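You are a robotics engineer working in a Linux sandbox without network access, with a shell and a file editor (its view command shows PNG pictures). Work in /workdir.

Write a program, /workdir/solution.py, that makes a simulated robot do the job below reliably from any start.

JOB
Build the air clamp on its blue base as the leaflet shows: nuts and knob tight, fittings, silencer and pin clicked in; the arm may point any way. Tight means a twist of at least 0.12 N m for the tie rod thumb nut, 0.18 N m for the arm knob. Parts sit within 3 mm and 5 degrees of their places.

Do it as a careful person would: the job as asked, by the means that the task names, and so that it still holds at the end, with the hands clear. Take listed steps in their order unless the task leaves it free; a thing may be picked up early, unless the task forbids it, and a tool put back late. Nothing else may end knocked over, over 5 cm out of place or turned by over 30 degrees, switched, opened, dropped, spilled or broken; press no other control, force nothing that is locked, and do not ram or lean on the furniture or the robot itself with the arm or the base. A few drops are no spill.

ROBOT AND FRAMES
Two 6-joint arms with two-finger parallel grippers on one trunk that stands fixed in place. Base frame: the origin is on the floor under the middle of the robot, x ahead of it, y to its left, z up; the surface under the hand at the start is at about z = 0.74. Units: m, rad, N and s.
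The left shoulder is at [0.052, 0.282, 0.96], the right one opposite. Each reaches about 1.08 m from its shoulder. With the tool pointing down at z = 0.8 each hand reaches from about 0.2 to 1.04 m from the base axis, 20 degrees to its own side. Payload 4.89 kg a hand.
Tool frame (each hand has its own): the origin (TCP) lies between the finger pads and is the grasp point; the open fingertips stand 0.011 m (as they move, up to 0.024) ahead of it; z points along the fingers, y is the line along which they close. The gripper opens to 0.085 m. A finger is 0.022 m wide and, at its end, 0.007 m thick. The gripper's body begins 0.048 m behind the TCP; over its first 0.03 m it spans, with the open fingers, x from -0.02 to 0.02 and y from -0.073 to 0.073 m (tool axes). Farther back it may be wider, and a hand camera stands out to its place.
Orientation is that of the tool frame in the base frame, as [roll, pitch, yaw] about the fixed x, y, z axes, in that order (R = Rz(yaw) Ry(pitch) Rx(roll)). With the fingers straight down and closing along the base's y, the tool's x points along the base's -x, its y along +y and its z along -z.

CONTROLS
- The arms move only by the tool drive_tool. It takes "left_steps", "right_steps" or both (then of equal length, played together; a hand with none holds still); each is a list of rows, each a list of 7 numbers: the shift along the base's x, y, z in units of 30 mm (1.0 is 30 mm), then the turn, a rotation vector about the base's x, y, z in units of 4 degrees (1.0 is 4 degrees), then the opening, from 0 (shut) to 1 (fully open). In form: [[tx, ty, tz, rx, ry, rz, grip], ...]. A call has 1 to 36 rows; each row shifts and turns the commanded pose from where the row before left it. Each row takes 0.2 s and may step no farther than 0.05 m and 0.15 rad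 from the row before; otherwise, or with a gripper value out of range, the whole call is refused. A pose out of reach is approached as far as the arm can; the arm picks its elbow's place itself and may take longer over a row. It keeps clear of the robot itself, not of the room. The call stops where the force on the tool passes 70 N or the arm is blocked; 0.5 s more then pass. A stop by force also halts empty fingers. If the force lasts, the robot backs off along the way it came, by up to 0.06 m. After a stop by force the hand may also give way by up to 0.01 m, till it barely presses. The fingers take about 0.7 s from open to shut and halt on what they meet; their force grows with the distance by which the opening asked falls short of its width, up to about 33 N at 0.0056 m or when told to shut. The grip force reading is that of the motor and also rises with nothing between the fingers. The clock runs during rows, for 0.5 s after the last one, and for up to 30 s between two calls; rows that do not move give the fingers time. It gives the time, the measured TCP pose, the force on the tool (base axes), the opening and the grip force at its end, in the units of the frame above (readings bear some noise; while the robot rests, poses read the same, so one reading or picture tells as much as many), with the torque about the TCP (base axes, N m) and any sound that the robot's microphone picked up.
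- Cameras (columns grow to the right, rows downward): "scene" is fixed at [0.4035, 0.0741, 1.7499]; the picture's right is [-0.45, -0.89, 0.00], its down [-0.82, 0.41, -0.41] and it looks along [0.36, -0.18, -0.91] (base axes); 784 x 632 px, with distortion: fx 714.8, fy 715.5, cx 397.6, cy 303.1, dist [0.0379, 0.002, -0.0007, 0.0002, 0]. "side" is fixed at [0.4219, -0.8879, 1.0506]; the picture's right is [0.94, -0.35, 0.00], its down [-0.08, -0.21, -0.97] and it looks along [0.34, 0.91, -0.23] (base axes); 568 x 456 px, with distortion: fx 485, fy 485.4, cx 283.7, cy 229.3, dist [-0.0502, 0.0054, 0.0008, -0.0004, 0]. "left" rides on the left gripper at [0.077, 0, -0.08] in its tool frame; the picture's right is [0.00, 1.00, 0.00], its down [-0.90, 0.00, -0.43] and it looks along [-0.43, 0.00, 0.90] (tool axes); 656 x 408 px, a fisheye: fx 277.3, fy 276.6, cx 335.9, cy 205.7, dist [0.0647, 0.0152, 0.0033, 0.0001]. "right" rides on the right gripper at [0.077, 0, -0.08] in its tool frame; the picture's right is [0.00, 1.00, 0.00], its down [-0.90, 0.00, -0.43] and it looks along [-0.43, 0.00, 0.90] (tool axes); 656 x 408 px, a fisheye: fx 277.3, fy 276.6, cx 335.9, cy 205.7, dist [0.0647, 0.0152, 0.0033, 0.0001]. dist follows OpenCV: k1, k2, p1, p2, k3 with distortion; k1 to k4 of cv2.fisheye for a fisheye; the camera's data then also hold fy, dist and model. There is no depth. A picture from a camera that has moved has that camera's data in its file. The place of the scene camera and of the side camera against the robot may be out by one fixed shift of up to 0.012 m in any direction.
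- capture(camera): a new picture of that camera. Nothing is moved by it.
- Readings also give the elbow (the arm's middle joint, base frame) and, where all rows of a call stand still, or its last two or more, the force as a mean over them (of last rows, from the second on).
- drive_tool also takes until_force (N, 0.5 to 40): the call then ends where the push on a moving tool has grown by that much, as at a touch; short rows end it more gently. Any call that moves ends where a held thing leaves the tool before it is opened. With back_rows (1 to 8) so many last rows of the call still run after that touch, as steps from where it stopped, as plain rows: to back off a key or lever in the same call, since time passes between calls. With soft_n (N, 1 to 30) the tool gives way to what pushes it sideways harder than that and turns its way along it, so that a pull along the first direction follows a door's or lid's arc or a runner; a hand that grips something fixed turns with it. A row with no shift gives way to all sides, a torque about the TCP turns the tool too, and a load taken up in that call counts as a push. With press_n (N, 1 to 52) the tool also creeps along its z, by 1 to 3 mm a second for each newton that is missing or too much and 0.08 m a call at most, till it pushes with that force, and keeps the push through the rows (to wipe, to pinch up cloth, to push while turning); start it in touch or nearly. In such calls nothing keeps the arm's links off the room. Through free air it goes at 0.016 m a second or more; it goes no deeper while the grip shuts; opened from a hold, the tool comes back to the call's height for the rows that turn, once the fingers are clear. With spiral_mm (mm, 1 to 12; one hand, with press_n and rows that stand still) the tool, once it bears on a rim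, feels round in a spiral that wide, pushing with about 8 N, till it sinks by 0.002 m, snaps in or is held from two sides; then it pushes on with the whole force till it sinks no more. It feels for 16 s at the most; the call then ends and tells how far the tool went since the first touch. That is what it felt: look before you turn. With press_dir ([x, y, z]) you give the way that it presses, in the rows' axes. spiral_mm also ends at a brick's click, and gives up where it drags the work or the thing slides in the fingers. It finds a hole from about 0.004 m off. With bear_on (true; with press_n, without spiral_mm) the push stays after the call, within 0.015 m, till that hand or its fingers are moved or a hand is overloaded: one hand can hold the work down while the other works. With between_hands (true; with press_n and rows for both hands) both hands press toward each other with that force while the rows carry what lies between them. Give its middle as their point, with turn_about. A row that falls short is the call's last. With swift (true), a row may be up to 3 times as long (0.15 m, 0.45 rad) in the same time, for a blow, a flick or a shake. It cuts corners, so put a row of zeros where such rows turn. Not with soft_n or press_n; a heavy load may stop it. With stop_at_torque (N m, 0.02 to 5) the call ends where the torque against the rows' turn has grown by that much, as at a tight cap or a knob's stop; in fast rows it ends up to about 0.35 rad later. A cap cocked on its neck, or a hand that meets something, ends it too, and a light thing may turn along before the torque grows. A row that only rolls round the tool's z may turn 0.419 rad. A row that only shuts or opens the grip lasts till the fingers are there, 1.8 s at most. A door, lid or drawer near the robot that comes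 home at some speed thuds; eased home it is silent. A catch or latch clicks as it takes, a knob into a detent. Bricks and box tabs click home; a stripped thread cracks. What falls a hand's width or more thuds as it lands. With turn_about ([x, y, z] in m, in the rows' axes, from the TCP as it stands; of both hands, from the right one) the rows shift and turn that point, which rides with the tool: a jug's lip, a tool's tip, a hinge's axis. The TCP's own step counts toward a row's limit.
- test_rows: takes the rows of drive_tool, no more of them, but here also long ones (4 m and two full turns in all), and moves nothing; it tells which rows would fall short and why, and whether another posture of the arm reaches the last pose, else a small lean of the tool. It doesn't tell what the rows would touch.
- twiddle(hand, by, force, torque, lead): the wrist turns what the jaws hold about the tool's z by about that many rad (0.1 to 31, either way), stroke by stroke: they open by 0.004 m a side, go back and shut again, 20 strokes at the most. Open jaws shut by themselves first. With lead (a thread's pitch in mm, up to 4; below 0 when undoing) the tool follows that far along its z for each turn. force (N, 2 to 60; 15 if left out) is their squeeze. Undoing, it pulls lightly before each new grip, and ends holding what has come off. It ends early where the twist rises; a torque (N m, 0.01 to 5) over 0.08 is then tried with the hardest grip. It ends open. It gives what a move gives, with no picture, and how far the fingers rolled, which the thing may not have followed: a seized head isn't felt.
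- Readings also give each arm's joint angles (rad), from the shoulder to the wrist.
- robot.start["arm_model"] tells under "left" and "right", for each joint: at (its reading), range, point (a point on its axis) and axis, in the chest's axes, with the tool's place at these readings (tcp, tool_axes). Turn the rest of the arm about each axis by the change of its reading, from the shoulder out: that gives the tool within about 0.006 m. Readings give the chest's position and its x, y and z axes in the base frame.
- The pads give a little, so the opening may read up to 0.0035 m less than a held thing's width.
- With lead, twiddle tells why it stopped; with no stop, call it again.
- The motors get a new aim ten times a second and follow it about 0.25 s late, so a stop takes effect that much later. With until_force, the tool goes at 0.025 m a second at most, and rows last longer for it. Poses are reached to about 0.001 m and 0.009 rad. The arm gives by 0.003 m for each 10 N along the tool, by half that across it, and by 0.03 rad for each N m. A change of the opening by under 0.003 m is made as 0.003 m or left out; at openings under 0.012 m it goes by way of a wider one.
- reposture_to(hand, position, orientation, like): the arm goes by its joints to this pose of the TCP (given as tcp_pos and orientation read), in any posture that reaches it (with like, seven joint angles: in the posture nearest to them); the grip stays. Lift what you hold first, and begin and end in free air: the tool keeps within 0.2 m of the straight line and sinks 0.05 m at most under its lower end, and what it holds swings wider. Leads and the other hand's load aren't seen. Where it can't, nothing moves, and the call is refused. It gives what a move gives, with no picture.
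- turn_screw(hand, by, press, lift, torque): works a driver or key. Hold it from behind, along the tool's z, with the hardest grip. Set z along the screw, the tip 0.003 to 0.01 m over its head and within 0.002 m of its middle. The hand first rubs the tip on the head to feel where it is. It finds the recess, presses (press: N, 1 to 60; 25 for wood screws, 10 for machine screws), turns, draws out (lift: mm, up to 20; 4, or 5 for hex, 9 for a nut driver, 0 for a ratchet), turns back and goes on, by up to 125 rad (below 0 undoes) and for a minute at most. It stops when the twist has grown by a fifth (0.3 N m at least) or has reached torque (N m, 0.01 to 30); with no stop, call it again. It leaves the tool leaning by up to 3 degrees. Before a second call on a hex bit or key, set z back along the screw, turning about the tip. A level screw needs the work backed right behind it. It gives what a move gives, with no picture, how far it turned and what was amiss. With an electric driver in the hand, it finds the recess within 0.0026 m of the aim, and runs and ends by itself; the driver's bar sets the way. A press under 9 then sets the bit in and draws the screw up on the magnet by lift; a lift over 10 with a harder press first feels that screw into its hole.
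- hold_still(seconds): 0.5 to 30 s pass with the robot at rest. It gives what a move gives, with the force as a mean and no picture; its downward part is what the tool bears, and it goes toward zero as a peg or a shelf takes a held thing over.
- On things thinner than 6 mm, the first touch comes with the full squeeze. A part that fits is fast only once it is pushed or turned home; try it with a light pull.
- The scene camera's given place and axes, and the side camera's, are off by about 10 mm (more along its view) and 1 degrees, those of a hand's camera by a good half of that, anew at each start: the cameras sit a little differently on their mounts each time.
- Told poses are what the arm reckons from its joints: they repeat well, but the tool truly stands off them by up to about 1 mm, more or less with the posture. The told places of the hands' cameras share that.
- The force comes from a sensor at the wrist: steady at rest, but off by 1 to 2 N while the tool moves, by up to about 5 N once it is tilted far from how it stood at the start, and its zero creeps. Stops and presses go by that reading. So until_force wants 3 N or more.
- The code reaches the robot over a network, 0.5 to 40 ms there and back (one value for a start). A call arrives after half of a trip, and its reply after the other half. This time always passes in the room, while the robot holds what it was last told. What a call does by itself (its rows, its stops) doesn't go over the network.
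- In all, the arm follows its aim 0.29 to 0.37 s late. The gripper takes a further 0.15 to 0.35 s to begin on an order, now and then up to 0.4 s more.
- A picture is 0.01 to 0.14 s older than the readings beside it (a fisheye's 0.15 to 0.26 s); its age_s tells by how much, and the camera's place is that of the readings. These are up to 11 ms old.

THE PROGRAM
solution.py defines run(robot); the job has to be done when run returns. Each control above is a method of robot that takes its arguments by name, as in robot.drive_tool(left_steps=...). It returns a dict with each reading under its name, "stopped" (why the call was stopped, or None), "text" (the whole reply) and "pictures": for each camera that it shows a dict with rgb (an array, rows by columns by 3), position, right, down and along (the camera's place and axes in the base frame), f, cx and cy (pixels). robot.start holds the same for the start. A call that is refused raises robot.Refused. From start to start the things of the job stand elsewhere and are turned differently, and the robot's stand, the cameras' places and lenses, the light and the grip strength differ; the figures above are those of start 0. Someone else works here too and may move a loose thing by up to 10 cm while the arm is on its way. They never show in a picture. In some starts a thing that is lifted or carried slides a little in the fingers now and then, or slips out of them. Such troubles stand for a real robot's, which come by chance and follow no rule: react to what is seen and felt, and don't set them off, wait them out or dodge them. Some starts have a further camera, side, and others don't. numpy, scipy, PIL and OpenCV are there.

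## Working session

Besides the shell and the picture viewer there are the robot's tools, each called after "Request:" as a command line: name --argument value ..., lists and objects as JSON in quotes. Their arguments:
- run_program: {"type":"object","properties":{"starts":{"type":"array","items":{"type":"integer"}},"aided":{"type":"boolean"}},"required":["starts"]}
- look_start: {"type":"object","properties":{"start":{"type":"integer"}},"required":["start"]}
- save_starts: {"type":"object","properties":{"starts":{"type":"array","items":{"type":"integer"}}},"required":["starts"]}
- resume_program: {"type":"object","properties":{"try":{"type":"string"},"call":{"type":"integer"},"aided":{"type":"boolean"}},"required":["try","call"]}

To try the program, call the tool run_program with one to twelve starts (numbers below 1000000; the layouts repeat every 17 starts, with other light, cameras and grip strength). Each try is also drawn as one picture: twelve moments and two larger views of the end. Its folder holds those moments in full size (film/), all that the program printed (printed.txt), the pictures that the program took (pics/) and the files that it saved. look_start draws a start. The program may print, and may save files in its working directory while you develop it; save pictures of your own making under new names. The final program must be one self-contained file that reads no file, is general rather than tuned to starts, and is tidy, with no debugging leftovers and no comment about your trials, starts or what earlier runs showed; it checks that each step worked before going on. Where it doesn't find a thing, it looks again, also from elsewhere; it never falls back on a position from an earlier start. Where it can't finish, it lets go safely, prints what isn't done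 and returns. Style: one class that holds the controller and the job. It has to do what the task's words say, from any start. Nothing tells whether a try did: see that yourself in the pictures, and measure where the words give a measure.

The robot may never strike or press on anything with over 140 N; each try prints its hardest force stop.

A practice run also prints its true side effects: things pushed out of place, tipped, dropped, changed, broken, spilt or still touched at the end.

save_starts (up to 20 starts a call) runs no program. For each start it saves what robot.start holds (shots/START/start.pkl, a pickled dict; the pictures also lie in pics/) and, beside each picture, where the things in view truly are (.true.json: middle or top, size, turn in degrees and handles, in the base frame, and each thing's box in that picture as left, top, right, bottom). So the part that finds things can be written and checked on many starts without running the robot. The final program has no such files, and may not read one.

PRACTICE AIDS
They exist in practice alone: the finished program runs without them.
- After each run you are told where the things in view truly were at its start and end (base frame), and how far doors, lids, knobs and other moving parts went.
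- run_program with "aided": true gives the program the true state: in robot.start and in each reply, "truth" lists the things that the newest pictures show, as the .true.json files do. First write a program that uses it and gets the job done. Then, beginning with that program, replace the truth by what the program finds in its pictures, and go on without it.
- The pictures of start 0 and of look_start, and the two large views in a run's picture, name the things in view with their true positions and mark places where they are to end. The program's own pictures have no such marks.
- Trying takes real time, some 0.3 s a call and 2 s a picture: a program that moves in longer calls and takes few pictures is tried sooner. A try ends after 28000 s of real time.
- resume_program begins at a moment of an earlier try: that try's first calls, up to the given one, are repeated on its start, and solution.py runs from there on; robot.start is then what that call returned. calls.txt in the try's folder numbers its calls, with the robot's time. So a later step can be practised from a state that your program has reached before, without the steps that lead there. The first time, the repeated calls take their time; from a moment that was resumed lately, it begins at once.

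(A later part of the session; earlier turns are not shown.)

```bash
cd /workdir; cat src/parts/a_model.py
```

```text
"""Builds the air clamp on its blue base with two arms.

The parts are found in the hand cameras' pictures by fitting solid models to edges and colours. Each
part is gripped, carried and lowered under force guard, and checked in its place before the next one.
Lengths are in m, except in the models' definitions (mm). A hand's pose is [x, y, z, yaw, tilt]: the
fingers lean by tilt degrees from straight down toward the heading yaw, and close on a level line.
"""
import contextlib
import itertools
from types import SimpleNamespace

import cv2
import numpy as np
from scipy.ndimage import gaussian_filter1d, percentile_filter
from scipy.optimize import least_squares
from scipy.spatial.distance import cdist
from scipy.spatial.transform import Rotation

MM = 0.001
TABLE = 0.74
UP = np.array([0.0, 0.0, 1.0])
SIDE = {'left': 1, 'right': -1}
FULL_OPENING = 0.085
MOST_STRETCH = 0.807
MOST_ROLL = 172
GIVE = 0.0003
TRIES = 10
CAMERA_PLACE = np.array([0.077, 0.0, -0.0795])
CAMERA_AXES = Rotation.from_euler('xyz', [-25.5, 0, 90], degrees=True).as_matrix()

# Colours as logarithms against the table's: (red - green, blue - green, brightness) and their spreads.
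COLOURS = {
    'blue': ((-0.55, 0.47, -0.65), (0.25, 0.16, 0.55)),
    'azure': ((-0.25, 0.28, -0.55), (0.15, 0.14, 0.55)),
    'green': ((-0.5, -0.38, -0.33), (0.17, 0.14, 0.45)),
    'yellow': ((0.16, -1.1, -0.2), (0.12, 0.38, 0.45)),
    'red': ((0.7, -0.07, -0.7), (0.3, 0.11, 0.6)),
    'brass': ((0.135, -0.44, -0.55), (0.09, 0.18, 0.55)),
    'orange': ((0.29, -0.43, -0.45), (0.12, 0.2, 0.45)),
    'black': ((0.01, -0.01, -1.15), (0.09, 0.09, 0.42)),
    'hole': ((0.0, 0.0, -1.6), (0.2, 0.2, 0.9)),
    'white': ((0.03, -0.04, 0.33), (0.06, 0.06, 0.21)),
    'ivory': ((0.03, -0.04, 0.36), (0.06, 0.06, 0.21)),
    'grey': ((-0.01, -0.04, -0.25), (0.06, 0.07, 0.45)),
    'olive': ((-0.01, -0.08, -0.45), (0.035, 0.045, 0.55)),
}


def turn(degrees, axis=UP):
    return cv2.Rodrigues(np.radians(degrees) * np.asarray(axis, float))[0]


def block(colour, z0, z1, half_x, half_y, at=(0, 0), bore=0, holes=(), squares=()):
    """An upright box with a central bore and further holes (x, y, half width)."""
    return SimpleNamespace(colour=colour, z0=z0, z1=z1, half=(half_x, half_y), radii=None, at=at,
                           bore=bore, holes=holes, squares=squares)


def disc(colour, z0, z1, radius, at=(0, 0), bore=0, top_radius=None):
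    """An upright cylinder or cone with a central bore."""
    radii = radius, top_radius or radius
    return SimpleNamespace(colour=colour, z0=z0, z1=z1, half=(min(radii),) * 2, radii=radii, at=at, bore=bore,
                           holes=(), squares=())


def spread(low, high, step, most=99):
    """The middles of equal pieces of about this step between low and high."""
    count = int(np.clip(round((high - low) / step), 1, most))
    return low + (np.arange(count) + 0.5) * (high - low) / count


def circle(x, y, z, radius, step=2.5):
    """Points and tangents along a level circle."""
    angle = spread(0, 2 * np.pi, min(step / radius, 0.7), 36)
    cos, sin = np.cos(angle), np.sin(angle)
    return np.c_[x + radius * cos, y + radius * sin, z + 0 * cos, -sin, cos, 0 * cos]


def line(start, end, step=3.0, most=20):
    """Points and tangents along a straight line."""
    start, way = np.array(start, float), np.subtract(end, start)
    length = np.linalg.norm(way)
    along = spread(0, length, step, most)[:, None] / length
    return np.hstack([start + along * way, np.tile(way / length, (len(along), 1))])


def corners(x, y, half_x, half_y):
    return [(x + i * half_x, y + j * half_y) for i, j in ((-1, -1), (1, -1), (1, 1), (-1, 1))]


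def rectangle(x, y, z, half_x, half_y):
    ends = corners(x, y, half_x, half_y)
    return np.vstack([line((*a, z), (*b, z)) for a, b in zip(ends, ends[1:] + ends[:1])])


def solid_edges(solid):
    (x, y), levels = solid.at, (solid.z0, solid.z1)
    if solid.radii:
        edges = [circle(x, y, z, radius) for z, radius in zip(levels, solid.radii)]
    else:
        edges = [rectangle(x, y, z, *solid.half) for z in levels]
        edges += [line((*at, solid.z0), (*at, solid.z1)) for at in corners(x, y, *solid.half)]
    for z in levels:
        edges += [circle(u, v, z, radius) for u, v, radius in [*solid.holes, (x, y, solid.bore)] if radius]
        edges += [rectangle(u, v, z, half, half) for u, v, half in solid.squares]
    return np.vstack(edges)


def solid_skin(solid, step):
    """Points spread over a solid's faces, clear of its edges and holes."""
    (x, y), (half_x, half_y) = solid.at, solid.half
    heights = spread(solid.z0, solid.z1, step)
    if solid.radii:
        widths = np.interp(heights, (solid.z0, solid.z1), solid.radii)
        sides = np.vstack([circle(x, y, z, radius, step) for z, radius in zip(heights, widths)])
        ends = np.vstack([circle(x, y, z, radius, step) for z, outer in zip((solid.z0, solid.z1), solid.radii)
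                          for radius in spread(solid.bore, outer, step)])
        return np.vstack([sides, ends])[:, :3]
    xs, ys = x + spread(-half_x, half_x, step), y + spread(-half_y, half_y, step)
    ends = np.array(list(itertools.product(xs, ys, (solid.z0, solid.z1))))
    for u, v, radius in [*solid.holes, *solid.squares, (x, y, solid.bore)]:
        ends = ends[np.hypot(ends[:, 0] - u, ends[:, 1] - v) > 1.15 * radius]
    return np.vstack([ends, list(itertools.product((x - half_x, x + half_x), ys, heights)),
                      list(itertools.product(xs, (y - half_y, y + half_y), heights))])


def solid_table(solids):
    """One row per solid: middle, half sizes, outer radius and bore radius."""
    return MM * np.array([[*s.at, (s.z0 + s.z1) / 2, *s.half, (s.z1 - s.z0) / 2,
                           s.half[0] if s.radii else 1e3, s.bore] for s in solids])


def model(*solids, period=0, step=4.0):
    """A thing's shape about the middle of its foot. It looks the same after a turn by period degrees (0: round).

    The cloud covers all of it, the skin what has a known colour. Fallen over, it is tipped by lying degrees.
    """
    edges = np.vstack([solid_edges(solid) for solid in solids if solid.colour != 'mirror']) * ([MM] * 3 + [1] * 3)
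    edges = edges[(cdist(edges, edges) < 1e-9).sum(1) == 1]
    skins = [MM * solid_skin(solid, step) for solid in solids]
    skin = np.vstack(skins)
    colours = np.concatenate([[solid.colour] * len(points) for solid, points in zip(solids, skins)])
    cloud = np.vstack([skin] + [MM * solid_edges(solid)[:, :3] for solid in solids])
    coloured = np.flatnonzero(np.isin(colours, list(COLOURS)))
    coloured = coloured[np.linspace(0, len(coloured) - 1, min(len(coloured), 150)).astype(int)]
    lying = min(range(60, 121), key=lambda tip: ((skin.mean(0) - cloud) @ turn(tip, (0, 1, 0))[2]).max())
    return SimpleNamespace(solids=solids, table=solid_table(solids), edges=edges, skin=skin[coloured],
                           colours=colours[coloured], cloud=cloud, period=period, height=cloud[:, 2].max(),
                           radius=np.hypot(cloud[:, 0], cloud[:, 1]).max(), middle=skin[coloured].mean(0) * UP,
                           lying=lying)


TIE_RODS = corners(0, 0, 19, 36)
PORTS = [(-51, 0), (-51, 34), (-51, -34)]
ROD_HOLES = [(x, y, 3.25) for x, y in TIE_RODS]
MODELS = {
    'base': model(block('mirror', 0, 10, 59, 64, at=(-15, 0)),
                  block('blue', 10, 25.8, 45.5, 46, at=(-18.7, 0), holes=[(x, y, 4.1) for x, y in PORTS]),
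                  disc('steel', 26, 32, 6.2), *[disc('mirror', 26, 111, 3, at=at) for at in TIE_RODS], period=360),
    'gasket': model(block('green', 0, 3, 27, 45.9, bore=20.2, holes=ROD_HOLES), period=180),
    'barrel': model(block('grey', 0, 50, 27, 45.9, bore=19.8, holes=ROD_HOLES), period=180),
    'head': model(block('blue', 0, 17.8, 26.9, 45.9, bore=10.2, holes=ROD_HOLES), period=180),
    'buffer ring': model(disc('yellow', 0, 7.7, 13.8, bore=7.35)),
    'piston ring': model(disc('red', 0, 7.7, 17.9, bore=7.45)),
    'wiper': model(disc('black', 0, 7.4, 11.9, bore=7.3)),
    'bush': model(disc('brass', 0, 17, 9.8, bore=7.3), disc('brass', 17, 23.7, 14, bore=7.3)),
    'piston rod': model(disc('brass', 0, 13.7, 19.3), disc('steel', 14, 94, 6.9),
                        disc('mirror', 94, 106.5, 5.5), disc('steel', 106.5, 119, 3.9)),
    'nut': model(disc('olive', 0, 21.8, 7.75, bore=3.05)),
    'knob': model(disc('black', 0, 5.7, 8.6, bore=4.1), disc('black', 5.7, 17.7, 13.3, bore=4.1)),
    'arm': model(block('red', 0, 13.8, 42.8, 10.85, holes=[(32, 0, 4.15)], squares=[(-29, 0, 4.65)]),
                 block('label', 13.4, 14.15, 13.3, 6.3, at=(4.3, 0)), period=360),
    'pin': model(disc('steel', 0, 25, 4), disc('ivory', 25, 41, 8)),
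    'fitting': model(disc('steel', 0, 9, 3.9), disc('olive', 9, 25.2, 7.5), disc('azure', 25.2, 30.5, 6.7, bore=2.6)),
    'silencer': model(disc('steel', 0, 9, 3.9), disc('orange', 9, 21, 6.9),
                      disc('orange', 21, 37, 6.9, top_radius=4.4)),
    'gasket rack': model(block('black', 0, 4, 78, 34), *[block('black', 4, 13.5, 78, 4, at=(0, y)) for y in (-30, 30)],
                         period=180, step=6),
    'fitting rack': model(block('black', 0, 30, 78, 14), block('mirror', 0, 7, 98, 10), period=180, step=6),
    'leaflet': model(block('white', -2, 0, 148, 210, at=(148, 0)), block('mirror', -120, -2, 148, 220, at=(148, 0)),
                     period=360, step=14),
}

# What gives a thing away from above: a colour at a height, between two radii (mm).
SIGNS = {
    'base': ('blue', 26, 0, 55), 'leaflet': ('white', 60, 0, 60), 'gasket': ('green', 3, 20, 40),
    'head': ('blue', 18, 10, 40), 'arm': ('red', 14, 14, 44), 'buffer ring': ('yellow', 8, 7, 14),
    'piston ring': ('red', 8, 7, 18), 'silencer': ('orange', 28, 0, 6), 'fitting': ('azure', 30, 0, 7),
    'piston rod': ('brass', 14, 7, 19), 'bush': ('brass', 24, 7, 14), 'barrel': ('hole', 50, 0, 19),
    'knob': ('black', 18, 0, 13), 'wiper': ('black', 7, 0, 12), 'pin': ('ivory', 41, 0, 8),
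    'nut': ('olive', 22, 3, 8),
}
PUSH_FITS = ('pin', 'fitting', 'silencer')
ONE_WAY_UP = ('bush', 'knob', 'arm', 'piston rod', *PUSH_FITS)
ROUGHLY_MODELLED = ('piston rod', 'knob', 'gasket rack', 'fitting rack', 'leaflet', *PUSH_FITS)
LEAFLET_LEAN = 57
RACK_TOP = TABLE + 14 * MM
RACK_HOLES = TABLE + 21 * MM
WORK_AREA = np.array([[0.5, -0.68], [1.16, 0.62]])
STAGING_AREA = np.array([[0.62, -0.4], [0.81, 0.35]])

# The loose parts in the order in which they are looked for, with the level that they stand at.
FEET = {'gasket': RACK_TOP, 'silencer': RACK_HOLES, 'fitting': RACK_HOLES, 'head': TABLE, 'arm': TABLE,
        'buffer ring': TABLE, 'piston ring': TABLE, 'piston rod': TABLE, 'bush': TABLE, 'barrel': TABLE, 'knob': TABLE,
        'wiper': TABLE, 'pin': TABLE, 'nut': TABLE}

# Views of a spot: the hand's yaw against its arm's bearing, its tilt, and the camera's height over the spot.
RING = ((-150, -25, 0.235), (-95, -5, 0.215), (-50, 15, 0.195), (0, 25, 0.175), (0, 0, 0.215), (50, 15, 0.195),
        (95, -5, 0.215), (150, -25, 0.235))
GLANCES = ((0, 0, 0.2), (60, 5, 0.2), (-60, 5, 0.2))


def grip(width, low, top, yaw=0, aside=0):
    """Where the fingers take a part: its width there, the heights of the fingertips and of the face's top,
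    the hand's yaw against the part, and the offset of the fingers' middle along their closing line."""
    return SimpleNamespace(width=width * MM, span=width * MM, low=low * MM, top=top * MM, yaw=yaw,
                           aside=aside * MM, ahead=0)


def changed(original, **changes):
    return SimpleNamespace(**{**vars(original), **changes})


GRIPS = {
    'buffer ring': [grip(27.8, 1.2, 8)], 'piston ring': [grip(35.8, 1.2, 8)], 'wiper': [grip(23.8, 1.2, 7.5)],
    'gasket': [grip(54, -5, 3, 90), grip(29, -5, 3, 0, 31.4), grip(29, -5, 3, 0, -31.4)], 'head': [grip(54, 2, 18, 90)],
    'barrel': [grip(54, 24, 50, 90), grip(29.4, 36, 50, 0, 31.2), grip(29.4, 36, 50, 0, -31.2)],
    'piston rod': [grip(14, 68, 94)], 'bush': [grip(28, 17.2, 24)], 'nut': [grip(15.7, 11, 22)],
    'knob': [grip(27.4, 6.5, 18)], 'arm': [grip(21.8, 2, 14), grip(21.8, 2, 14, 180)],
    'pin': [grip(16, 27, 41)], 'fitting': [grip(15, 12, 25)], 'silencer': [grip(13.8, 11.5, 21)],
}
SQUARE_GRIP = grip(8.8, 96, 106.5)
SPARE_OPENING = 0.013
APPROACH = (0, 0.012, 0.03, 0.05, 0.075)
TILTS = (0, 3, 5, 7, 10, 14, 18, 22, 26, 30, 34, 38, 42, 46, -5, -10, -16, -22, -28, -34, -40, -46, -52, -58)

# Threads: their lead and the twist (N m) that they are tightened with. A stroke ends at this angle of the last joint.
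THREADS = {'nut': (1 * MM, 0.27), 'knob': (1.25 * MM, 0.36)}
STROKE_END = 155
STROKES = 7

# Where the pin is tried round the place that its hole is thought to be at.
PECKS = MM * np.vstack([np.zeros(3)] + [circle(0, 0, 0, radius, 0.85)[:, :3] for radius in (0.9, 1.8)])


def fit_in(kind, seat, top, at=(0, 0), fall=0, finish=None, state='built'):
    """A step of the leaflet, as heights of the part's foot over the table (mm): where it rests and where it first
    meets what guides it; and how far it may slide down by itself."""
    return SimpleNamespace(kind=kind, at=MM * np.r_[at, seat], top=(top - seat) * MM, fall=fall * MM, finish=finish,
                           state=state)


STEPS = [
    fit_in('buffer ring', 26, 111, fall=2),
    fit_in('gasket', 26, 111, fall=50),
    fit_in('barrel', 29, 111, fall=20),
    fit_in('piston rod', 34, 111, state='inside'),
    fit_in('piston ring', 48, 154, fall=48, state='inside'),
    fit_in('buffer ring', 56, 154, fall=40, state='inside'),
    fit_in('gasket', 79, 154, fall=20),
    fit_in('head', 82, 154, fall=10),
    fit_in('bush', 84, 154, fall=10),
    fit_in('wiper', 108, 154, fall=8),
    *[fit_in('nut', 106, 111, at=at, finish='screw') for at in TIE_RODS],
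    fit_in('arm', 128, 154, fall=3),
    fit_in('knob', 149, 154, finish='screw'),
    fit_in('silencer', 18, 26, at=PORTS[0], finish='click'),
    *[fit_in('fitting', 18, 26, at=at, finish='click') for at in PORTS[1:]],
    fit_in('pin', 118, 142, finish='click'),
]


def wrap(degrees, period=360):
    return (degrees + period / 2) % period - period / 2


def thing(kind, place, axes=np.eye(3), state='loose'):
    """A thing in the scene. It counts as still there while a picture bears it out by at least its proof."""
    return SimpleNamespace(kind=kind, model=MODELS[kind], place=np.array(place, float), axes=np.array(axes),
                           state=state, proof=1.0, moved=False)


def resting(kind, spot, axes):
    """A thing with these axes on a surface, its middle over a spot."""
    item = thing(kind, np.zeros(3), axes)
    item.place = spot - np.r_[middle_of(item)[:2], points_of(item)[:, 2].min()]
    return item


def points_of(item):
    return item.model.cloud @ item.axes.T + item.place


def middle_of(item):
    return item.place + item.axes @ item.model.middle


def heading(item):
    """A thing's turn about the upright. One that has fallen over points its foot that way."""
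    return np.degrees(np.arctan2(-item.axes[0, 1], item.axes[1, 1]))


def stands(item):
    return item.axes[2, 2] > np.cos(np.radians(5))


def lies(item):
    return abs(item.axes[2, 2]) < np.cos(np.radians(45))


def fingertip(opening):
    """How far the fingertips stand ahead of the TCP."""
    return 0.024 - 0.05715 * (1 - np.sqrt(1 - (opening / 0.1143 - 0.1) ** 2))


def gripper_table(opening, shorter=0):
    """The hand as solids in its tool frame: wrist, camera and its bracket, then body, links and fingers."""
    half, tip = opening / MM / 2, fingertip(opening) / MM
    solids = [disc('black', -200, -78, 42), block('black', -120, -70, 25, 25, at=(90, 0)),
              block('black', -130, -80, 63, 20, at=(3, 0)), block('black', -78, -38, 22, 73)]
    solids += [block('black', -48, tip - 36, 19.5, 14, at=(0, side * (half + 18))) for side in (-1, 1)]
    solids += [block('black', tip - 38, tip - shorter / MM, 11, 3.75, at=(0, side * (half + 3.75))) for side in (-1, 1)]
    return solid_table(solids)


def distance(table, points):
    """The signed distance of each point from the nearest of some solids, in their frame."""
    offset = np.abs(points[:, None] - table[:, :3])
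    radial = np.hypot(offset[..., 0], offset[..., 1])
    beyond = offset - table[:, 3:6]
    beyond[..., 0] = np.maximum(beyond[..., 0], np.where(table[:, 7] > 0, table[:, 7] - radial, -1))
    outside = np.linalg.norm(np.maximum(beyond, 0), axis=2) + np.minimum(beyond.max(2), 0)
    return np.maximum(outside, radial - table[:, 6]).min(1)


def hidden(table, points, eye, grow):
    """Which points some solids, grown by a margin, hide from the eye; all in the solids' frame."""
    start, ray = points[:, None] - table[:, :3], (eye - points + 1e-9)[:, None]
    near, far = (-table[:, 3:6] - grow - start) / ray, (table[:, 3:6] + grow - start) / ray
    level = (ray[..., :2] ** 2).sum(2)
    middle = -(start * ray)[..., :2].sum(2) / level
    miss = ((start + middle[..., None] * ray)[..., :2] ** 2).sum(2)
    outer = np.sqrt(np.maximum((table[:, 6] + grow) ** 2 - miss, 0) / level)
    inner = np.sqrt(np.maximum(np.maximum(table[:, 7] - grow, 0) ** 2 * (table[:, 7] > 0) - miss, 0) / level)
    enter = np.maximum(np.minimum(near, far).max(2), np.maximum(middle - outer, 0))
    leave = np.minimum(np.maximum(near, far).min(2), np.minimum(middle + outer, 1))
    return ((leave > enter) & ((enter < middle - inner) | (leave > middle + inner))).any(1)


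def outline(item, eye):
    """Points and tangents of a thing's edges and of its round solids' rims as seen from the eye."""
    local = (eye - item.place) @ item.axes / MM
    edges = [item.model.edges]
    for solid in item.model.solids:
        x, y = local[:2] - solid.at
        if solid.radii and solid.colour != 'mirror' and np.hypot(x, y) > 2 * solid.radii[0]:
            for side in (-1, 1):
                angle = np.arctan2(y, x) + side * np.arccos(solid.radii[0] / np.hypot(x, y))
                ends = [(solid.at[0] + radius * np.cos(angle), solid.at[1] + radius * np.sin(angle), z)
                        for radius, z in zip(solid.radii, (solid.z0, solid.z1))]
                edges.append(line(*ends, most=12) * ([MM] * 3 + [1] * 3))
    edges = np.vstack(edges)
    return edges[:, :3] @ item.axes.T + item.place, edges[:, 3:] @ item.axes.T


def tool_axes(pose):
    (cos_y, cos_t), (sin_y, sin_t) = np.cos(np.radians(pose[3:5])), np.sin(np.radians(pose[3:5]))
    return np.array([[-cos_y * cos_t, -sin_y, cos_y * sin_t], [-sin_y * cos_t, cos_y, sin_y * sin_t],
                     [-sin_t, 0, -cos_t]])


def posture(hand, pose):
    """The arm at a pose: its stretch from the shoulder, its bearing, its last joint's angle, and its links."""
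    side, (_, closing, fingers) = SIDE[hand], tool_axes(pose).T
    shoulder, wrist = np.array([0.06, 0.42 * side, 0.96]), pose[:3] - 0.242 * fingers
    x, y = (wrist - shoulder)[:2]
    bearing = np.arctan2(y, x) + side * np.arcsin(0.1333 / max(np.hypot(x, y), 0.14))
    ahead, across = np.array([[np.cos(bearing), np.sin(bearing), 0], [-np.sin(bearing), np.cos(bearing), 0]])
    link = ahead * -fingers[2] + UP * (fingers @ ahead)
    link /= np.linalg.norm(link)
    knuckle = wrist - 0.0997 * link
    forearm = knuckle + side * 0.1333 * across
    stretch = np.linalg.norm(forearm - shoulder)
    out, part = (forearm - shoulder) / stretch, (0.425 ** 2 - 0.392 ** 2 + stretch ** 2) / (2 * stretch)
    elbow = shoulder + part * out + np.sqrt(max(0.425 ** 2 - part ** 2, 0)) * (UP * (out @ ahead) - ahead * out[2])
    turned = pose[3] - np.degrees(bearing)
    roll = np.degrees(np.arctan2(-link @ closing, -link @ tool_axes(pose)[:, 0]))
    return SimpleNamespace(stretch=stretch, ahead=ahead, bearing=np.degrees(bearing), roll=turned + wrap(roll - turned),
                           joints=np.array([elbow, forearm, knuckle, wrist]))


def link_gap(hand, pose, cloud):
    """The gap that the arm's links leave to some points and to the table. A touch of theirs would not be felt."""
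    joints = posture(hand, pose).joints
    balls = np.vstack([np.linspace(start, end, count) for start, end, count in zip(joints, joints[1:], (11, 5, 4))])
    high = cloud[cloud[:, 2] > balls[:, 2].min() - 0.07]
    return min(cdist(balls, high).min(initial=1), balls[:, 2].min() - TABLE) - 0.05


def within_reach(hand, pose):
    arm = posture(hand, pose)
    return 0.3 < arm.stretch <= MOST_STRETCH + MM and abs(arm.roll) < MOST_ROLL


def drawn_in(hand, pose):
    """The pose, drawn toward the shoulder as far as the arm's length demands."""
    pose = np.array(pose, float)
    for _ in range(8):
        arm = posture(hand, pose)
        if arm.stretch <= MOST_STRETCH + MM:
            break
        pose[:3] -= arm.ahead * (arm.stretch - MOST_STRETCH)
    return pose


def unwound(hand, pose):
    """The pose with the one of its equal yaws that the last joint reaches."""
    pose = np.array(pose, float)
    pose[3] -= 360 * round(posture(hand, pose).roll / 360)
    return pose


def reachable(hand, poses, rise):
    """Those of some poses that the arm reaches, also when raised by rise; each with its cost, best first."""
    options = []
    for pose in (unwound(hand, pose) for pose in poses):
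        if within_reach(hand, raised(pose, rise)) and within_reach(hand, pose):
            arm = posture(hand, raised(pose, rise))
            options.append((0.6 * (arm.roll / 120) ** 2 + 15 * max(arm.stretch - 0.78, 0), pose))
    return sorted(options, key=lambda option: option[0])


def grip_pose(hold, item, yaw, tilt):
    """The hand's pose for a grip, reckoned from the fingertips' lowest corner. On a standing part, that goes
    the nearer to the part's axis the more the hand tilts, so that the pads still bear on a flat part."""
    pose = np.r_[item.place, yaw, tilt]
    axes, lean = tool_axes(pose), np.radians(abs(tilt))
    sign, ends = 1 if tilt >= 0 else -1, item.place + np.outer((hold.low, hold.top), item.axes[:, 2])
    if lies(item):
        corner = ends.mean(0) + 4 * MM * axes[:, 2] + sign * 11 * MM * axes[:, 0] + hold.ahead * turn(yaw)[:, 0]
        corner[2] = max(corner[2], points_of(item)[:, 2].min() + 0.7 * MM)
    else:
        face = hold.top - hold.low
        back = np.clip(0.17 * face / max(np.tan(lean), 1e-6), min(face, 2 * MM), 11 * MM * np.cos(lean))
        corner = ends.mean(0) - sign * back * turn(yaw)[:, 0] + hold.aside * axes[:, 1]
        corner[2] = max(ends[:, 2].min(), TABLE + np.clip(hold.low, -1.2 * MM, 0.7 * MM))
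    pose[:3] = corner - sign * 11 * MM * axes[:, 0] - fingertip(hold.width) * axes[:, 2]
    return pose


def fetching_grips(item):
    """Grips that serve only to fetch a part out of a tight place: turned off square, so that they span more;
    on a standing part, high up; on a lying part, shifted to the pads' edges or taken over its ends."""
    hold, height = GRIPS[item.kind][0], item.model.height
    holds = [changed(hold, yaw=hold.yaw + np.degrees(slant),
                     span=hold.width / np.cos(slant) + 0.022 * np.tan(abs(slant)))
             for slant in np.radians((-12, 12, -25, 25, -45, 45))]
    if lies(item):
        holds += [hold, changed(hold, width=height, span=height + MM, low=0, top=height, yaw=90)]
        holds = [changed(hold, ahead=ahead * MM) for hold in holds for ahead in (0, -7, 7)]
    else:
        holds.append(changed(hold, low=max(hold.low, hold.top - 5 * MM)))
    return [hold for hold in holds if hold.span < 0.072]


def grip_poses(hand, item, hold, tilt, rise):
    yaws = heading(item) + hold.yaw + np.arange(0, 360, item.model.period or (180 if lies(item) else 15))
    return reachable(hand, [grip_pose(hold, item, yaw, tilt) for yaw in yaws], rise)


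def resting_tilt(item, pose):
    """The hand's tilt for setting down a part that it holds from this pose, and how poor the outcome is.

    Best is to stand the part up; next best is to lay it on its side, from where a second grip can do that.
    """
    tilts = np.arange(-60, 45)
    axis = item.axes[:, 2] @ tool_axes(pose)
    tips = np.degrees(np.arccos(np.clip([tool_axes(np.r_[pose[:4], tilt])[2] @ axis for tilt in tilts], -1, 1)))
    misses = np.min([tips, abs(tips - item.model.lying) + 10, 200 - tips], axis=0)
    return tilts[(misses + abs(tilts) / 100).argmin()], misses.min()


def between(start, end, step, angle, eased=False):
    """Poses from after start up to end, no more than a step and an angle apart."""
    way = end - start
    count = max(np.linalg.norm(way[:3]) / step, np.linalg.norm(way[3:]) / angle)
    shares = np.linspace(0, 1, int(np.ceil(count * (1.5 if eased else 1))) + 1)[1:]
    return list(start + np.outer(shares ** 2 * (3 - 2 * shares) if eased else shares, way))


def raised(pose, rise):
    return pose + np.array([0, 0, rise, 0, 0])


def colour_match(tones, colour, shaded=False):
    """How well table-relative tones fit a colour, from 0 to 1. In deep shade it is darker and paler.

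    Ivory differs from the table by little but its brightness, so that is taken against the table close by.
    """
    tones, (middle, width) = tones[..., [0, 1, 3 if colour == 'ivory' else 2]], np.float32(COLOURS[colour])
    if shaded:
        middle, width = middle * (0.8, 0.8, 1) - (0, 0, 0.8), width * (1, 1.3, 2)
    return np.exp(-0.5 * (((tones - middle) / width) ** 2).sum(-1))


def doubled(normals):
    """Directions with their angles doubled, so that opposite ones are equal."""
    return np.c_[normals[:, 0] ** 2 - normals[:, 1] ** 2, 2 * normals[:, 0] * normals[:, 1]]


def sample(image, pixels):
    """The image's values at the nearest pixels."""
    columns = np.clip(np.rint(pixels[..., 0]).astype(np.intp), 0, image.shape[1] - 1)
    rows = np.clip(np.rint(pixels[..., 1]).astype(np.intp), 0, image.shape[0] - 1)
    return image.reshape(-1, *image.shape[2:]).take(rows * image.shape[1] + columns, axis=0)
```

```bash
cd /workdir; cat src/parts/e_plan.py src/parts/b_init.py; cat lg.sh; cat x1.py x2.py
```

```text
    # ---------------------------------------------------------------- planning

    def obstacles(self, without=None):
        """Points on all known things. Loose ones count as higher, so that no fingertip comes down on them."""
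        clouds = [points_of(item) + (item.state == 'loose') * 3 * MM * UP
                  for item in self.things if item is not without]
        cloud = np.vstack(clouds + [np.zeros((0, 3))])
        return cloud[cloud[:, 2] > TABLE + MM]

    @staticmethod
    def clearance(hand, pose, opening, cloud, held=None):
        """The least gap (up to 0.02) that the arm, the hand and what it holds leave to the points and the table.

        The fingertips count as 4 mm shorter, as they are meant to work right over surfaces.
        """
        axes, solids = tool_axes(pose), gripper_table(opening, 4 * MM)
        local = (cloud - pose[:3]) @ axes
        near = local[(abs(local - (0.025, 0, -0.09)) < (0.11, 0.095, 0.135)).all(1)]
        lowest = pose[2] + solids[:, :3] @ axes[2] - solids[:, 3:6] @ abs(axes[2])
        gaps = [0.02, distance(solids, near).min(initial=1), lowest.min() - TABLE + MM, link_gap(hand, pose, cloud)]
        if held:
            local = (local - held.offset) @ held.axes
            reach = held.item.model.radius + held.item.model.height + 0.02
            gaps.append(distance(held.item.model.table, local[(abs(local) < reach).all(1)]).min(initial=1))
            gaps.append((held.item.model.cloud @ held.axes.T + held.offset).dot(axes[2]).min() + pose[2] - TABLE)
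        return min(gaps)

    def ways(self, start, goal):
        """Lists of stations to the goal: up, across and down, the lower ones first.

        A part is kept low until near the goal, so that it would not fall far.
        """
        length = np.linalg.norm((goal - start)[:2])
        for height in np.arange(start[2] + 0.008, goal[2] - 0.04, 0.015) if self.held and length > 0.14 else ():
            first = raised(start, height - start[2])
            foot, top = (goal + (first - goal) * before / length for before in (0.12, 0.08))
            yield [start, first, raised(foot, height - foot[2]), raised(top, goal[2] - top[2]), goal]
        for back, height in itertools.product((0, 0.1), np.arange(min(start[2], goal[2]), 1.1, 0.025)):
            first, last = (raised(pose, max(height - pose[2], 0)) for pose in (start, goal))
            detour = [(first + last) / 2 - (back, 0, 0, 0, 0)] if back else []
            yield [start, first, *detour, last, goal]

    def route(self, hand, goal, opening=None):
        """The first way to the goal that keeps clear of all things."""
        start, cloud = self.pose(hand), self.obstacles(self.held and self.held.item)
        openings = {round(width, 3) for width in (self.opening(hand), opening) if width is not None}
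        best = (-1, None)
        for stations in self.ways(start, goal):
            worst = 0
            for pose in (pose for leg in zip(stations, stations[1:]) for pose in between(*leg, 0.012, 6)):
                pose = drawn_in(hand, pose)
                from_ends = min(np.linalg.norm((pose - end)[:3]) for end in (start, goal))
                gap = min(self.clearance(hand, pose, width, cloud, self.held) for width in openings)
                upright = min(np.linalg.norm((pose - end) * (1, 1, 0, MM, MM)) for end in (start, goal)) < MM
                wanted = 1.5 * MM if upright else min(0.015, 2 * MM + 0.3 * from_ends)
                worst = min(worst, gap - wanted, 0 if within_reach(hand, pose) else -1)
                if worst <= best[0]:
                    break
            if worst > best[0]:
                best = (worst, stations)
            if worst == 0:
                break
        self.note('route', best[0])
        if best[0] < -4 * MM:
            raise RuntimeError(f'the {hand} hand has no free way')
        return best[1]

    def cheapest(self, hand, options, opening, cloud, rises, fall=0):
        """The option that is best once its clearance on the way down counts: (cost, pose, height left to fall)."""
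        best = (np.inf, None, 0)
        for cost, pose in options:
            if cost + 0.1 + 20 * best[2] >= best[0]:
                break
            short = 0
            while short <= fall:
                lack = (4 if short else 1.5) * MM - self.clearance(hand, raised(pose, short), opening, cloud)
                if lack <= 0:
                    gap = min(self.clearance(hand, drawn_in(hand, raised(pose, rise)), opening, cloud)
                              for rise in rises if rise >= short)
                    cost += max(0, 5 - gap / MM) * 0.5 + 25 * short
                    if gap > 1.5 * MM and cost < best[0]:
                        best = (cost, pose, short)
                    break
                short += lack + MM
        return best

    def plan(self, item, step=None, hands=tuple(SIDE), tilts=TILTS, holds=None, lift=0.015):
        """The best hand, grip and tilt to take a part with; with a step, also to bring it to its place."""
        others, target = self.obstacles(item), step and self.target_of(step)
        cloud, options, best = np.vstack([others, points_of(item)]), [], None
        holds = holds or [hold for hold in GRIPS[item.kind] if not (step and hold.aside)]
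        for hand, hold, tilt in itertools.product(hands, holds, tilts):
            takes = grip_poses(hand, item, hold, tilt, lift)
            if not stands(item):
                takes = sorted(((cost + resting_tilt(item, pose)[1], pose) for cost, pose in takes
                                if self.clearance(hand, pose, hold.span, others) > MM), key=lambda option: option[0])
            puts = grip_poses(hand, target, hold, tilt, step.top + 4 * MM) if step and takes else [(0, None)]
            cost = abs(tilt) / (15 if item.model.radius > 0.015 else 8) + 0.3 * (hand != self.at_work)
            cost += 3 * bool(hold.aside) + 0.2 * (hold.span - hold.width + abs(hold.ahead)) / MM
            cost += self.tried.count((hand, tilt)) * (item.state != 'built')
            if takes and puts:
                options.append((cost + takes[0][0] + puts[0][0], cost, hand, hold, takes, puts))
        for least, cost, hand, hold, takes, puts in sorted(options, key=lambda option: option[0]):
            if best and least + 0.2 + 20 * best.short >= best.cost:
                break
            take = self.cheapest(hand, takes, hold.span + SPARE_OPENING, cloud, APPROACH)
            put = (0, None, 0)
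            if step and take[0] < np.inf:
                rises = np.arange(0, step.top + 0.012, 0.008)
                put = self.cheapest(hand, puts, hold.width + 0.008, others, rises, step.fall)
            cost += take[0] + put[0]
            if cost < (best.cost if best else np.inf):
                best = SimpleNamespace(cost=cost, item=item, hand=hand, hold=hold, take=take[1], put=put[1],
                                       short=put[2])
        return best

class ClampBuilder:
    """The controller of both arms and the job. A step that fails raises RuntimeError with its reason."""

    def __init__(self, robot):
        self.robot = robot
        self.readings = robot.start
        self.asked = {hand: FULL_OPENING for hand in SIDE}
        self.errors = {hand: np.zeros((3, 3)) for hand in SIDE}
        self.grey = {hand: np.full(3, 128.0) for hand in SIDE}
        self.things = []
        self.lost = []
        self.bare = []
        self.base = None
        self.held = None
        self.placed = None
        self.set_home = False
        self.snapped = False
        self.tried = []
        self.at_work = None
        self.done = 0
        self.aims = {hand: SimpleNamespace(place=self.tool(hand)[0], axes=self.tool(hand)[1], landings=1)
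                     for hand in SIDE}

    # ---------------------------------------------------------------- moving

    def tool(self, hand):
        """The tool's measured place and axes."""
        return (self.readings[hand + '_tcp_pos'] + self.errors[hand][2],
                Rotation.from_euler('xyz', self.readings[hand + '_orientation']).as_matrix())

    def pose(self, hand):
        (place, axes), joints = self.tool(hand), self.readings[hand + '_joint angles']
        about = SIDE[hand] * np.degrees(joints[6] - joints[0])
        yaw = about + wrap(np.degrees(np.arctan2(-axes[0, 1], axes[1, 1])) - about)
        return np.r_[place, yaw, np.degrees(np.arctan2(-axes[2, 0], -axes[2, 2]))]

    def opening(self, hand):
        return self.readings[hand + '_opening']

    def wind(self, hand):
        """The last joint's angle, counted like the yaw."""
        return SIDE[hand] * np.degrees(self.readings[hand + '_joint angles'][6])

    def play(self, hand, rows, **options):
        """Runs rows of a shift (m) and a turn (degrees). Tells whether they ran to the end."""
        aim = self.aims[hand]
        for row in rows:
            aim.place, aim.axes = aim.place + row[:3], turn(1, row[3:]) @ aim.axes
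        rows = [np.r_[row[:3] / 0.03, row[3:] / 4, self.asked[hand] / FULL_OPENING].tolist() for row in rows]
        for first in range(0, len(rows), 36):
            try:
                self.readings = self.robot.drive_tool(**{hand + '_steps': rows[first:first + 36]}, **options)
            except self.robot.Refused as refusal:
                self.reckon_aim(hand)
                raise RuntimeError(f'a move was refused ({refusal})')
            self.snapped |= 'snap' in self.readings.get('heard', '')
            if self.readings['stopped']:
                break
        if self.readings['stopped'] or 'press_n' in options:
            self.reckon_aim(hand)
        self.track_held()
        return not self.readings['stopped']

    def drive(self, hand, poses, rest=0, **options):
        """Takes a hand through poses, a row each, then rests some rows. Tells whether it ran to the end."""
        aim, rows = self.aims[hand], []
        place, axes = aim.place + self.errors[hand][2], aim.axes
        for pose in poses:
            shift, twist = pose[:3] - place, Rotation.from_matrix(tool_axes(pose) @ axes.T).as_rotvec(degrees=True)
            count = 1 + int(max(np.linalg.norm(shift) / 0.049, np.linalg.norm(twist) / 8.4))
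            rows += [np.r_[shift, twist] / count] * count
            place, axes = pose[:3], tool_axes(pose)
        arrived = self.play(hand, rows + [np.zeros(6)] * rest, **options)
        if arrived and poses:
            self.reckon_aim(hand, aim.landings)
        return arrived

    def roll(self, hand, wind, pace=23.5, sink=0.0, **options):
        """Sinks a little, then rolls the tool about its own axis until the last joint stands at this angle."""
        angle = self.wind(hand) - wind
        count = 1 + int(abs(angle) / pace)
        rows = [np.r_[0, 0, 0, self.aims[hand].axes[:, 2] * angle / count]] * count
        return self.play(hand, [np.r_[-sink * UP, 0, 0, 0], *rows] if sink else rows, **options)

    def reckon_aim(self, hand, landings=0):
        """Rows count from the commanded pose, which is not told. The arm lands scattered round it, so it is
        reckoned as a running mean over the landings, begun anew after a stop or a push."""
        aim, (place, axes) = self.aims[hand], self.tool(hand)
        shift, twist = place - self.errors[hand][2] - aim.place, Rotation.from_matrix(axes @ aim.axes.T).as_rotvec()
        self.note('aim', landings, shift * 1000, twist * 57.3)
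        aim.landings = min(landings + 1, 5) if np.linalg.norm(shift) < 2 * MM and np.linalg.norm(twist) < 0.02 else 1
        aim.place, aim.axes = aim.place + shift / aim.landings, cv2.Rodrigues(twist / aim.landings)[0] @ aim.axes

    def track_held(self):
        """Keeps the held part's pose up to date, and notices when it has left the fingers."""
        if self.held:
            item, (place, axes) = self.held.item, self.tool(self.held.hand)
            item.place, item.axes = place + axes @ self.held.offset, axes @ self.held.axes
            if self.opening(self.held.hand) < self.held.width - 3 * MM or 'left the tool' in self.readings['text']:
                self.held = None
                self.lose(item)
                raise RuntimeError(f'the {item.kind} slipped out of the fingers')

    def set_fingers(self, hand, opening):
        self.asked[hand] = min(opening, FULL_OPENING)
        self.play(hand, [np.zeros(6)] * 2)

    def feel(self, hand, goal, force):
        """Moves slowly toward the goal, but stops at a touch. Tells whether it got there."""
        return self.drive(hand, between(self.pose(hand), goal, 4.5 * MM, 2), until_force=force)

    def press(self, hand, force, **options):
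        """Pushes straight down with a force, then eases off. Tells whether a spiral found its way into something."""
        free = self.readings[hand + '_ft_force'][2]
        self.play(hand, [np.zeros(6)] * 8, press_n=force, press_dir=[0, 0, -1], **options)
        caught, push = 'two sides' in (self.readings['stopped'] or ''), self.readings[hand + '_ft_force'][2] - free
        self.note('press', force, options, push, self.readings.get('heard'), caught)
        self.aims[hand].place[2] -= max(push, 0) * GIVE
        self.drive(hand, [self.pose(hand)], rest=1)
        return caught

    def travel(self, hand, goal, opening=None):
        """Takes a hand through free air to the goal. The other arm goes to its side first."""
        if self.at_work not in (hand, None):
            self.park(self.at_work)
        self.at_work = hand
        self.follow(hand, self.route(hand, goal, opening), opening)

    def follow(self, hand, stations, opening=None):
        pace, poses = 0.03 if self.held else 0.042, []
        for start, end in zip(stations, stations[1:]):
            poses += [drawn_in(hand, pose) for pose in between(start, end, pace, 7, eased=True)]
        self.asked[hand] = self.asked[hand] if opening is None else min(opening, FULL_OPENING)
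        for way in (poses, stations[-1:]):
            if not self.drive(hand, way, rest=2):
                break
            if np.linalg.norm((self.pose(hand) - stations[-1])[:3]) < 3 * MM:
                return
        raise RuntimeError(f'the {hand} hand was held up on its way')

    def park(self, hand):
        self.follow(hand, self.route(hand, np.array([0.5, 0.58 * SIDE[hand], 1.0, 0, 0])))
        if self.at_work == hand:
            self.at_work = None

    def clear_above(self, hand, pose, *openings):
        """The first pose from this one upward that is in reach and well clear of all things."""
        cloud, pose = self.obstacles(), drawn_in(hand, pose)
        while pose[2] < 1.1 and min(self.clearance(hand, pose, width, cloud) for width in openings) < 0.012:
            pose = drawn_in(hand, raised(pose, 0.01))
        return pose

    def withdraw(self, hand):
        """Lifts an open hand straight out from between the things."""
        start = self.pose(hand)
        top = self.clear_above(hand, raised(start, 0.03), 0, self.opening(hand), FULL_OPENING)
        self.follow(hand, [start, np.r_[start[:2], top[2:]], top] if within_reach(hand, np.r_[start[:2], top[2:]])
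                    else [start, drawn_in(hand, raised(start, 0.02)), top])

    def look(self, hand):
        return self.make_view(hand, self.robot.capture(camera=hand)['pictures'][hand], self.readings)

# usage: lg.sh run from to [filter-out regex]
awk -F'[][ ]' -v a=$2 -v b=$3 '$2>=a && $2<=b' runs/$1/log.txt | grep -v "] aim\|${4:-zzzz}" | sed -e "s/'hold': namespace([^)]*), //; s/ r[0-9]*\]/]/; s/  */ /g; s/'cost': (\([0-9.]\{3\}\)[0-9]*)/\1/" | cut -c1-${W:-170}
from dv import *
import os
def views(run,a,b,last=None):
    d=glob.glob(f'/workdir/runs/{run}*')[0]; N=[n for n in range(a,b+1) if os.path.exists(f'{d}/my_{n}.pkl')]
    bb=builder(0); V=[]
    for n in N:
        bb,v=shot(run,n,bb); v.n=n; V.append(v)
    if last: shot(run,last,bb)
    return bb,V
if __name__=='__main__':
    VERB.append(1)
    b,V=views('035_start15',0,68,103 if os.path.exists('runs/035_start15/my_103.pkl') else 104)
    print(len(V),[t.kind for t in b.things])
    print(b.seeds(J.SIGNS['arm'],J.TABLE,V,J.WORK_AREA,7))
    b.find('arm',V)
    it=J.thing('arm',[.638,-.194,.74],J.turn(-105)); near=b.nearest_views(it,V,5)
    for k in (0,180):
        it=J.thing('arm',[.638,-.194,.74],J.turn(-105+k)); b.refine([it],near); print(b.borne_out(it,near),b.scores(it,near),it.place)
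    cv2.imwrite('v/a.png',grid([overlay(b,v,[it],2,(400,300)) for v in near],3))
from dv import *
def state(run,k):
    d=glob.glob(f'/workdir/runs/{run}*')[0]; b=builder(0); st=pickle.load(open(f'{d}/state{k}.pkl','rb')); vars(b).update(st)
    for t in b.things+b.lost: t.model=J.MODELS[t.kind]; t.moved=False
    return b
if __name__=='__main__':
    b=state('032_start8',14); arm=b.of_kind('arm')[0]; print(arm.place,J.heading(arm))
    for t in b.things:
        if t is not arm and np.linalg.norm(t.place[:2]-arm.place[:2])<.2: print(t.kind,t.place*1000,J.heading(t))
    for hand in J.SIDE:
      for hold in J.GRIPS['arm']:
        for tilt in (0,20,-20):
            for c,p in b.grip_poses(hand,arm,hold,tilt,.015): print(hand,hold.yaw,tilt,p,b.clearance(hand,p,hold.width+.013,b.obstacles())*1000)
    print(b.plan(arm))
```

```bash
cd /workdir; W=220 ./lg.sh 048_start104 95 215 "route\|press" | head -70
```

```text
[97 224s] follow base 1 [-0.315 0.304 -0. ] 0.06 1.49
[97 224s] truth-est None
[97 224s] seated gasket -1.50 4.25
[97 224s] === STEP 2 barrel MB 331
[97 224s] plan barrel [1.033 0.213 0.74 ] 3.58 left take [ 1.027 0.218 0.787 -39.331 30. ] put [ 0.864 -0.102 0.816 -90.051 30. ] 14.40 aside 0.00
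[100 236s] confirm barrel 2.44 [ 0.054 0.322 -0. ] 50.40
[103 242s] gripped barrel 53.90 54.00
[104 242s] truth-est None
[104 242s] slide barrel 0.23 1.74
[107 251s] truth-est None
[107 251s] slide barrel 0.14 2.11
[109 256s] touch barrel [-0.24 0.856 13.347] [-0.5, -0.7, -4.3] 14.40
[113 260s] follow barrel 1 [ 0.53 -0.111 -0. ] 0.46 2.70
[113 260s] truth-est None
[113 260s] seated barrel 0.00 3.37
[113 260s] === STEP 3 piston rod MB 331
[113 260s] plan piston rod [ 0.831 -0.004 0.74 ] 0.38 right take [ 0.831 -0.004 0.832 15.001 0. ] put [ 0.864 -0.11 0.866 14.949 0. ] 0 aside 0.00
[116 274s] confirm piston rod 2.13 [-0.116 -0.074 -0. ] 0.00
[119 280s] gripped piston rod 13.90 14.00
[120 280s] truth-est None
[120 280s] slide piston rod -0.51 2.36
[121 281s] FORCED DROP piston rod 10 14
[123 286s] CALL drive_tool thud
[125 287s] LOST piston rod [ 0.862 -0.102 0.88 ] []
[125 287s] TROUBLE the piston rod slipped out of the fingers
[133 302s] fallen piston rod [((2.3), ([829., 9., 760.]), 98)]
[133 302s] plan piston rod [0.832 0.003 0.761] 2.97 left take [ 0.797 0.089 0.766 -67.573 38. ] put None 0 aside 0.00
[136 329s] confirm piston rod 1.49 [-0.87 2.728 0. ] -67.33
[139 334s] gripped piston rod 13.90 14.00
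[140 334s] truth-est None
[140 334s] slide piston rod 0.70 1.23
[141 336s] set down piston rod [ 0.804 0.041 0.831 59.949 -60. ] [0. 0. 1.] 0
[146 352s] plan piston rod [0.795 0.025 0.74 ] 0.50 right take [ 0.794 0.025 0.833 14.949 3. ] put [ 0.863 -0.11 0.867 14.949 3. ] 0 aside 0.00
[149 365s] confirm piston rod 0.10 [-2.096 -4.533 0. ] 59.95
[150 365s] LOST piston rod [0.795 0.025 0.74 ] []
[150 365s] TROUBLE the piston rod is not where it was
[158 380s] fallen piston rod [((1.31), ([779., -3., 760.]), 98)]
[164 409s] follow barrel 3 [ 0.062 0.239 -0. ] 0.53 1.87
[164 409s] plan piston rod [ 0.776 -0.009 0.761] 10.39 right take [ 0.817 0.058 0.77 58.284 5. ] put None 0 aside 0.00
[166 412s] confirm piston rod 0.87 [ 2.542 4.777 -0. ] -121.98
[169 417s] gripped piston rod 13.60 14.00
[170 417s] truth-est None
[170 417s] slide piston rod 1.74 0.74
[171 419s] set down piston rod [ 0.726 0.044 0.77 164.949 5. ] [-0.956 0.257 -0.139] 0
[175 429s] plan piston rod [0.802 0.023 0.761] 7.94 right take [ 0.713 0.047 0.767 -15.051 34. ] put None 0 aside 0.00
[178 439s] confirm piston rod 1.19 [0.407 2.299 0. ] 168.32
[181 442s] LOST piston rod [0.802 0.026 0.761] []
[181 442s] TROUBLE the fingers met something over the piston rod
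[189 459s] fallen piston rod [((0.91), ([802., 25., 758.]), 94)]
[195 483s] fallen piston rod [((1.0), ([802., 25., 758.]), 93)]
[201 506s] follow barrel 3 [ 0.142 0.353 -0. ] 0.38 1.96
[201 506s] plan piston rod [0.808 0.023 0.759] 2.87 left take [ 0.719 0.046 0.771 -14.873 34. ] put None 0 aside 0.00
[204 518s] confirm piston rod 1.80 [ 1.799 -0.198 0. ] -14.20
[207 521s] LOST piston rod [0.81 0.023 0.759] []
[207 521s] TROUBLE the fingers met something over the piston rod
[215 537s] fallen piston rod [((0.92), ([803., 24., 760.]), 98)]
```

```bash
cd /workdir; W=220 ./lg.sh 048_start117 500 640 "route\|press" | head -70
```

```text
[503 1151s] follow head 1 [ 0.85 0.031 -0. ] -0.32 2.22
[503 1151s] === STEP 14 arm MB 348
[507 1159s] square 9.20
[509 1162s] plan arm [ 0.639 -0.194 0.74 ] 1.23 left take [ 0.639 -0.192 0.767 -105.327 5. ] put [ 0.86 0.014 0.895 -100. 5. ] 0 aside 0.00
[511 1167s] confirm arm 2.58 [-0.096 0.325 -0. ] -105.44
[514 1172s] gripped arm 21.80 21.80
[515 1172s] truth-est None
[515 1172s] slide arm -0.33 1.62
[516 1174s] FORCED DROP arm 8 22
[520 1179s] LOST arm [ 0.756 -0.082 0.794] []
[520 1179s] TROUBLE the arm slipped out of the fingers
[528 1197s] fallen arm [((2.6), ([ 683., -110., 747.]), 180)]
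[532 1225s] square 9.20
[534 1228s] plan arm [ 0.683 -0.11 0.754] 10.12 left take [ 0.683 -0.11 0.764 22.74 0. ] put None 0 aside 0.00
[536 1231s] confirm arm 2.54 [-0.032 0.218 -0. ] 22.75
[539 1236s] gripped arm 21.80 21.80
[540 1236s] truth-est None
[540 1236s] slide arm 0.33 1.74
[541 1238s] set down arm [ 0.689 -0.038 0.789 -115. -60. ] [ 0.366 0.785 -0.5 ] 0
[546 1281s] plan arm [ 0.693 -0.03 0.784] 10.38 right take [ 0.695 -0.024 0.8 65. 0. ] put None 0 aside 0.00
[549 1294s] confirm arm 1.14 [ 3.285 1.311 -0. ] -120.22
[552 1299s] gripped arm 0.00 21.80
[553 1299s] LOST arm [ 0.696 -0.029 0.784] []
[553 1299s] TROUBLE the fingers missed the arm
[561 1315s] fallen arm [((2.71), ([703., -9., 747.]), 180)]
[567 1351s] follow head 3 [ 0.018 0.05 -0. ] 0.02 2.51
[572 1368s] square 8.90
[574 1371s] plan arm [ 0.703 -0.009 0.754] 10.54 left take [ 0.702 -0.01 0.765 65.764 3. ] put None 0 aside 0.00
[576 1376s] confirm arm 2.55 [-0.198 0.049 -0. ] -114.35
[579 1381s] gripped arm 21.80 21.80
[580 1381s] truth-est None
[580 1381s] slide arm -0.28 2.20
[581 1383s] set down arm [ 0.698 0.015 0.79 80. -57. ] [-0.15 -0.853 -0.5 ] 0
[585 1420s] plan arm [0.696 0.006 0.784] 10.59 left take [ 0.695 -0.003 0.8 -100. -5. ] put None 0 aside 0.00
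[588 1431s] confirm arm 0.67 [-1.27 -3.58 -0. ] -104.01
[591 1436s] gripped arm 0.00 21.80
[592 1436s] LOST arm [0.695 0.002 0.784] []
[592 1436s] TROUBLE the fingers missed the arm
[600 1454s] fallen arm [((2.27), ([692., -23., 747.]), 180)]
[606 1491s] follow head 3 [ 0.117 0.16 -0. ] 0.09 2.26
[610 1500s] square 8.90
[612 1503s] plan arm [ 0.692 -0.023 0.754] 10.65 right take [ 0.692 -0.024 0.765 80.303 3. ] put None 0 aside 0.00
[615 1515s] confirm arm 2.95 [-0.035 -0.197 0. ] -99.77
[618 1520s] gripped arm 21.80 21.80
[619 1520s] truth-est None
[619 1520s] slide arm -0.32 2.27
[620 1522s] set down arm [ 0.694 -0.01 0.79 95. -57. ] [ 0.075 -0.861 -0.503] 0
[624 1560s] plan arm [ 0.694 -0.019 0.784] 10.74 right take [ 0.695 -0.024 0.8 95. -5. ] put None 0 aside 0.00
[626 1564s] confirm arm 1.06 [-0.412 -1.923 -0. ] -88.61
[629 1569s] gripped arm 0.00 21.80
[630 1569s] LOST arm [ 0.694 -0.021 0.784] []
[630 1569s] TROUBLE the fingers missed the arm
[638 1586s] fallen arm [((2.69), ([697., -46., 747.]), 180)]
```

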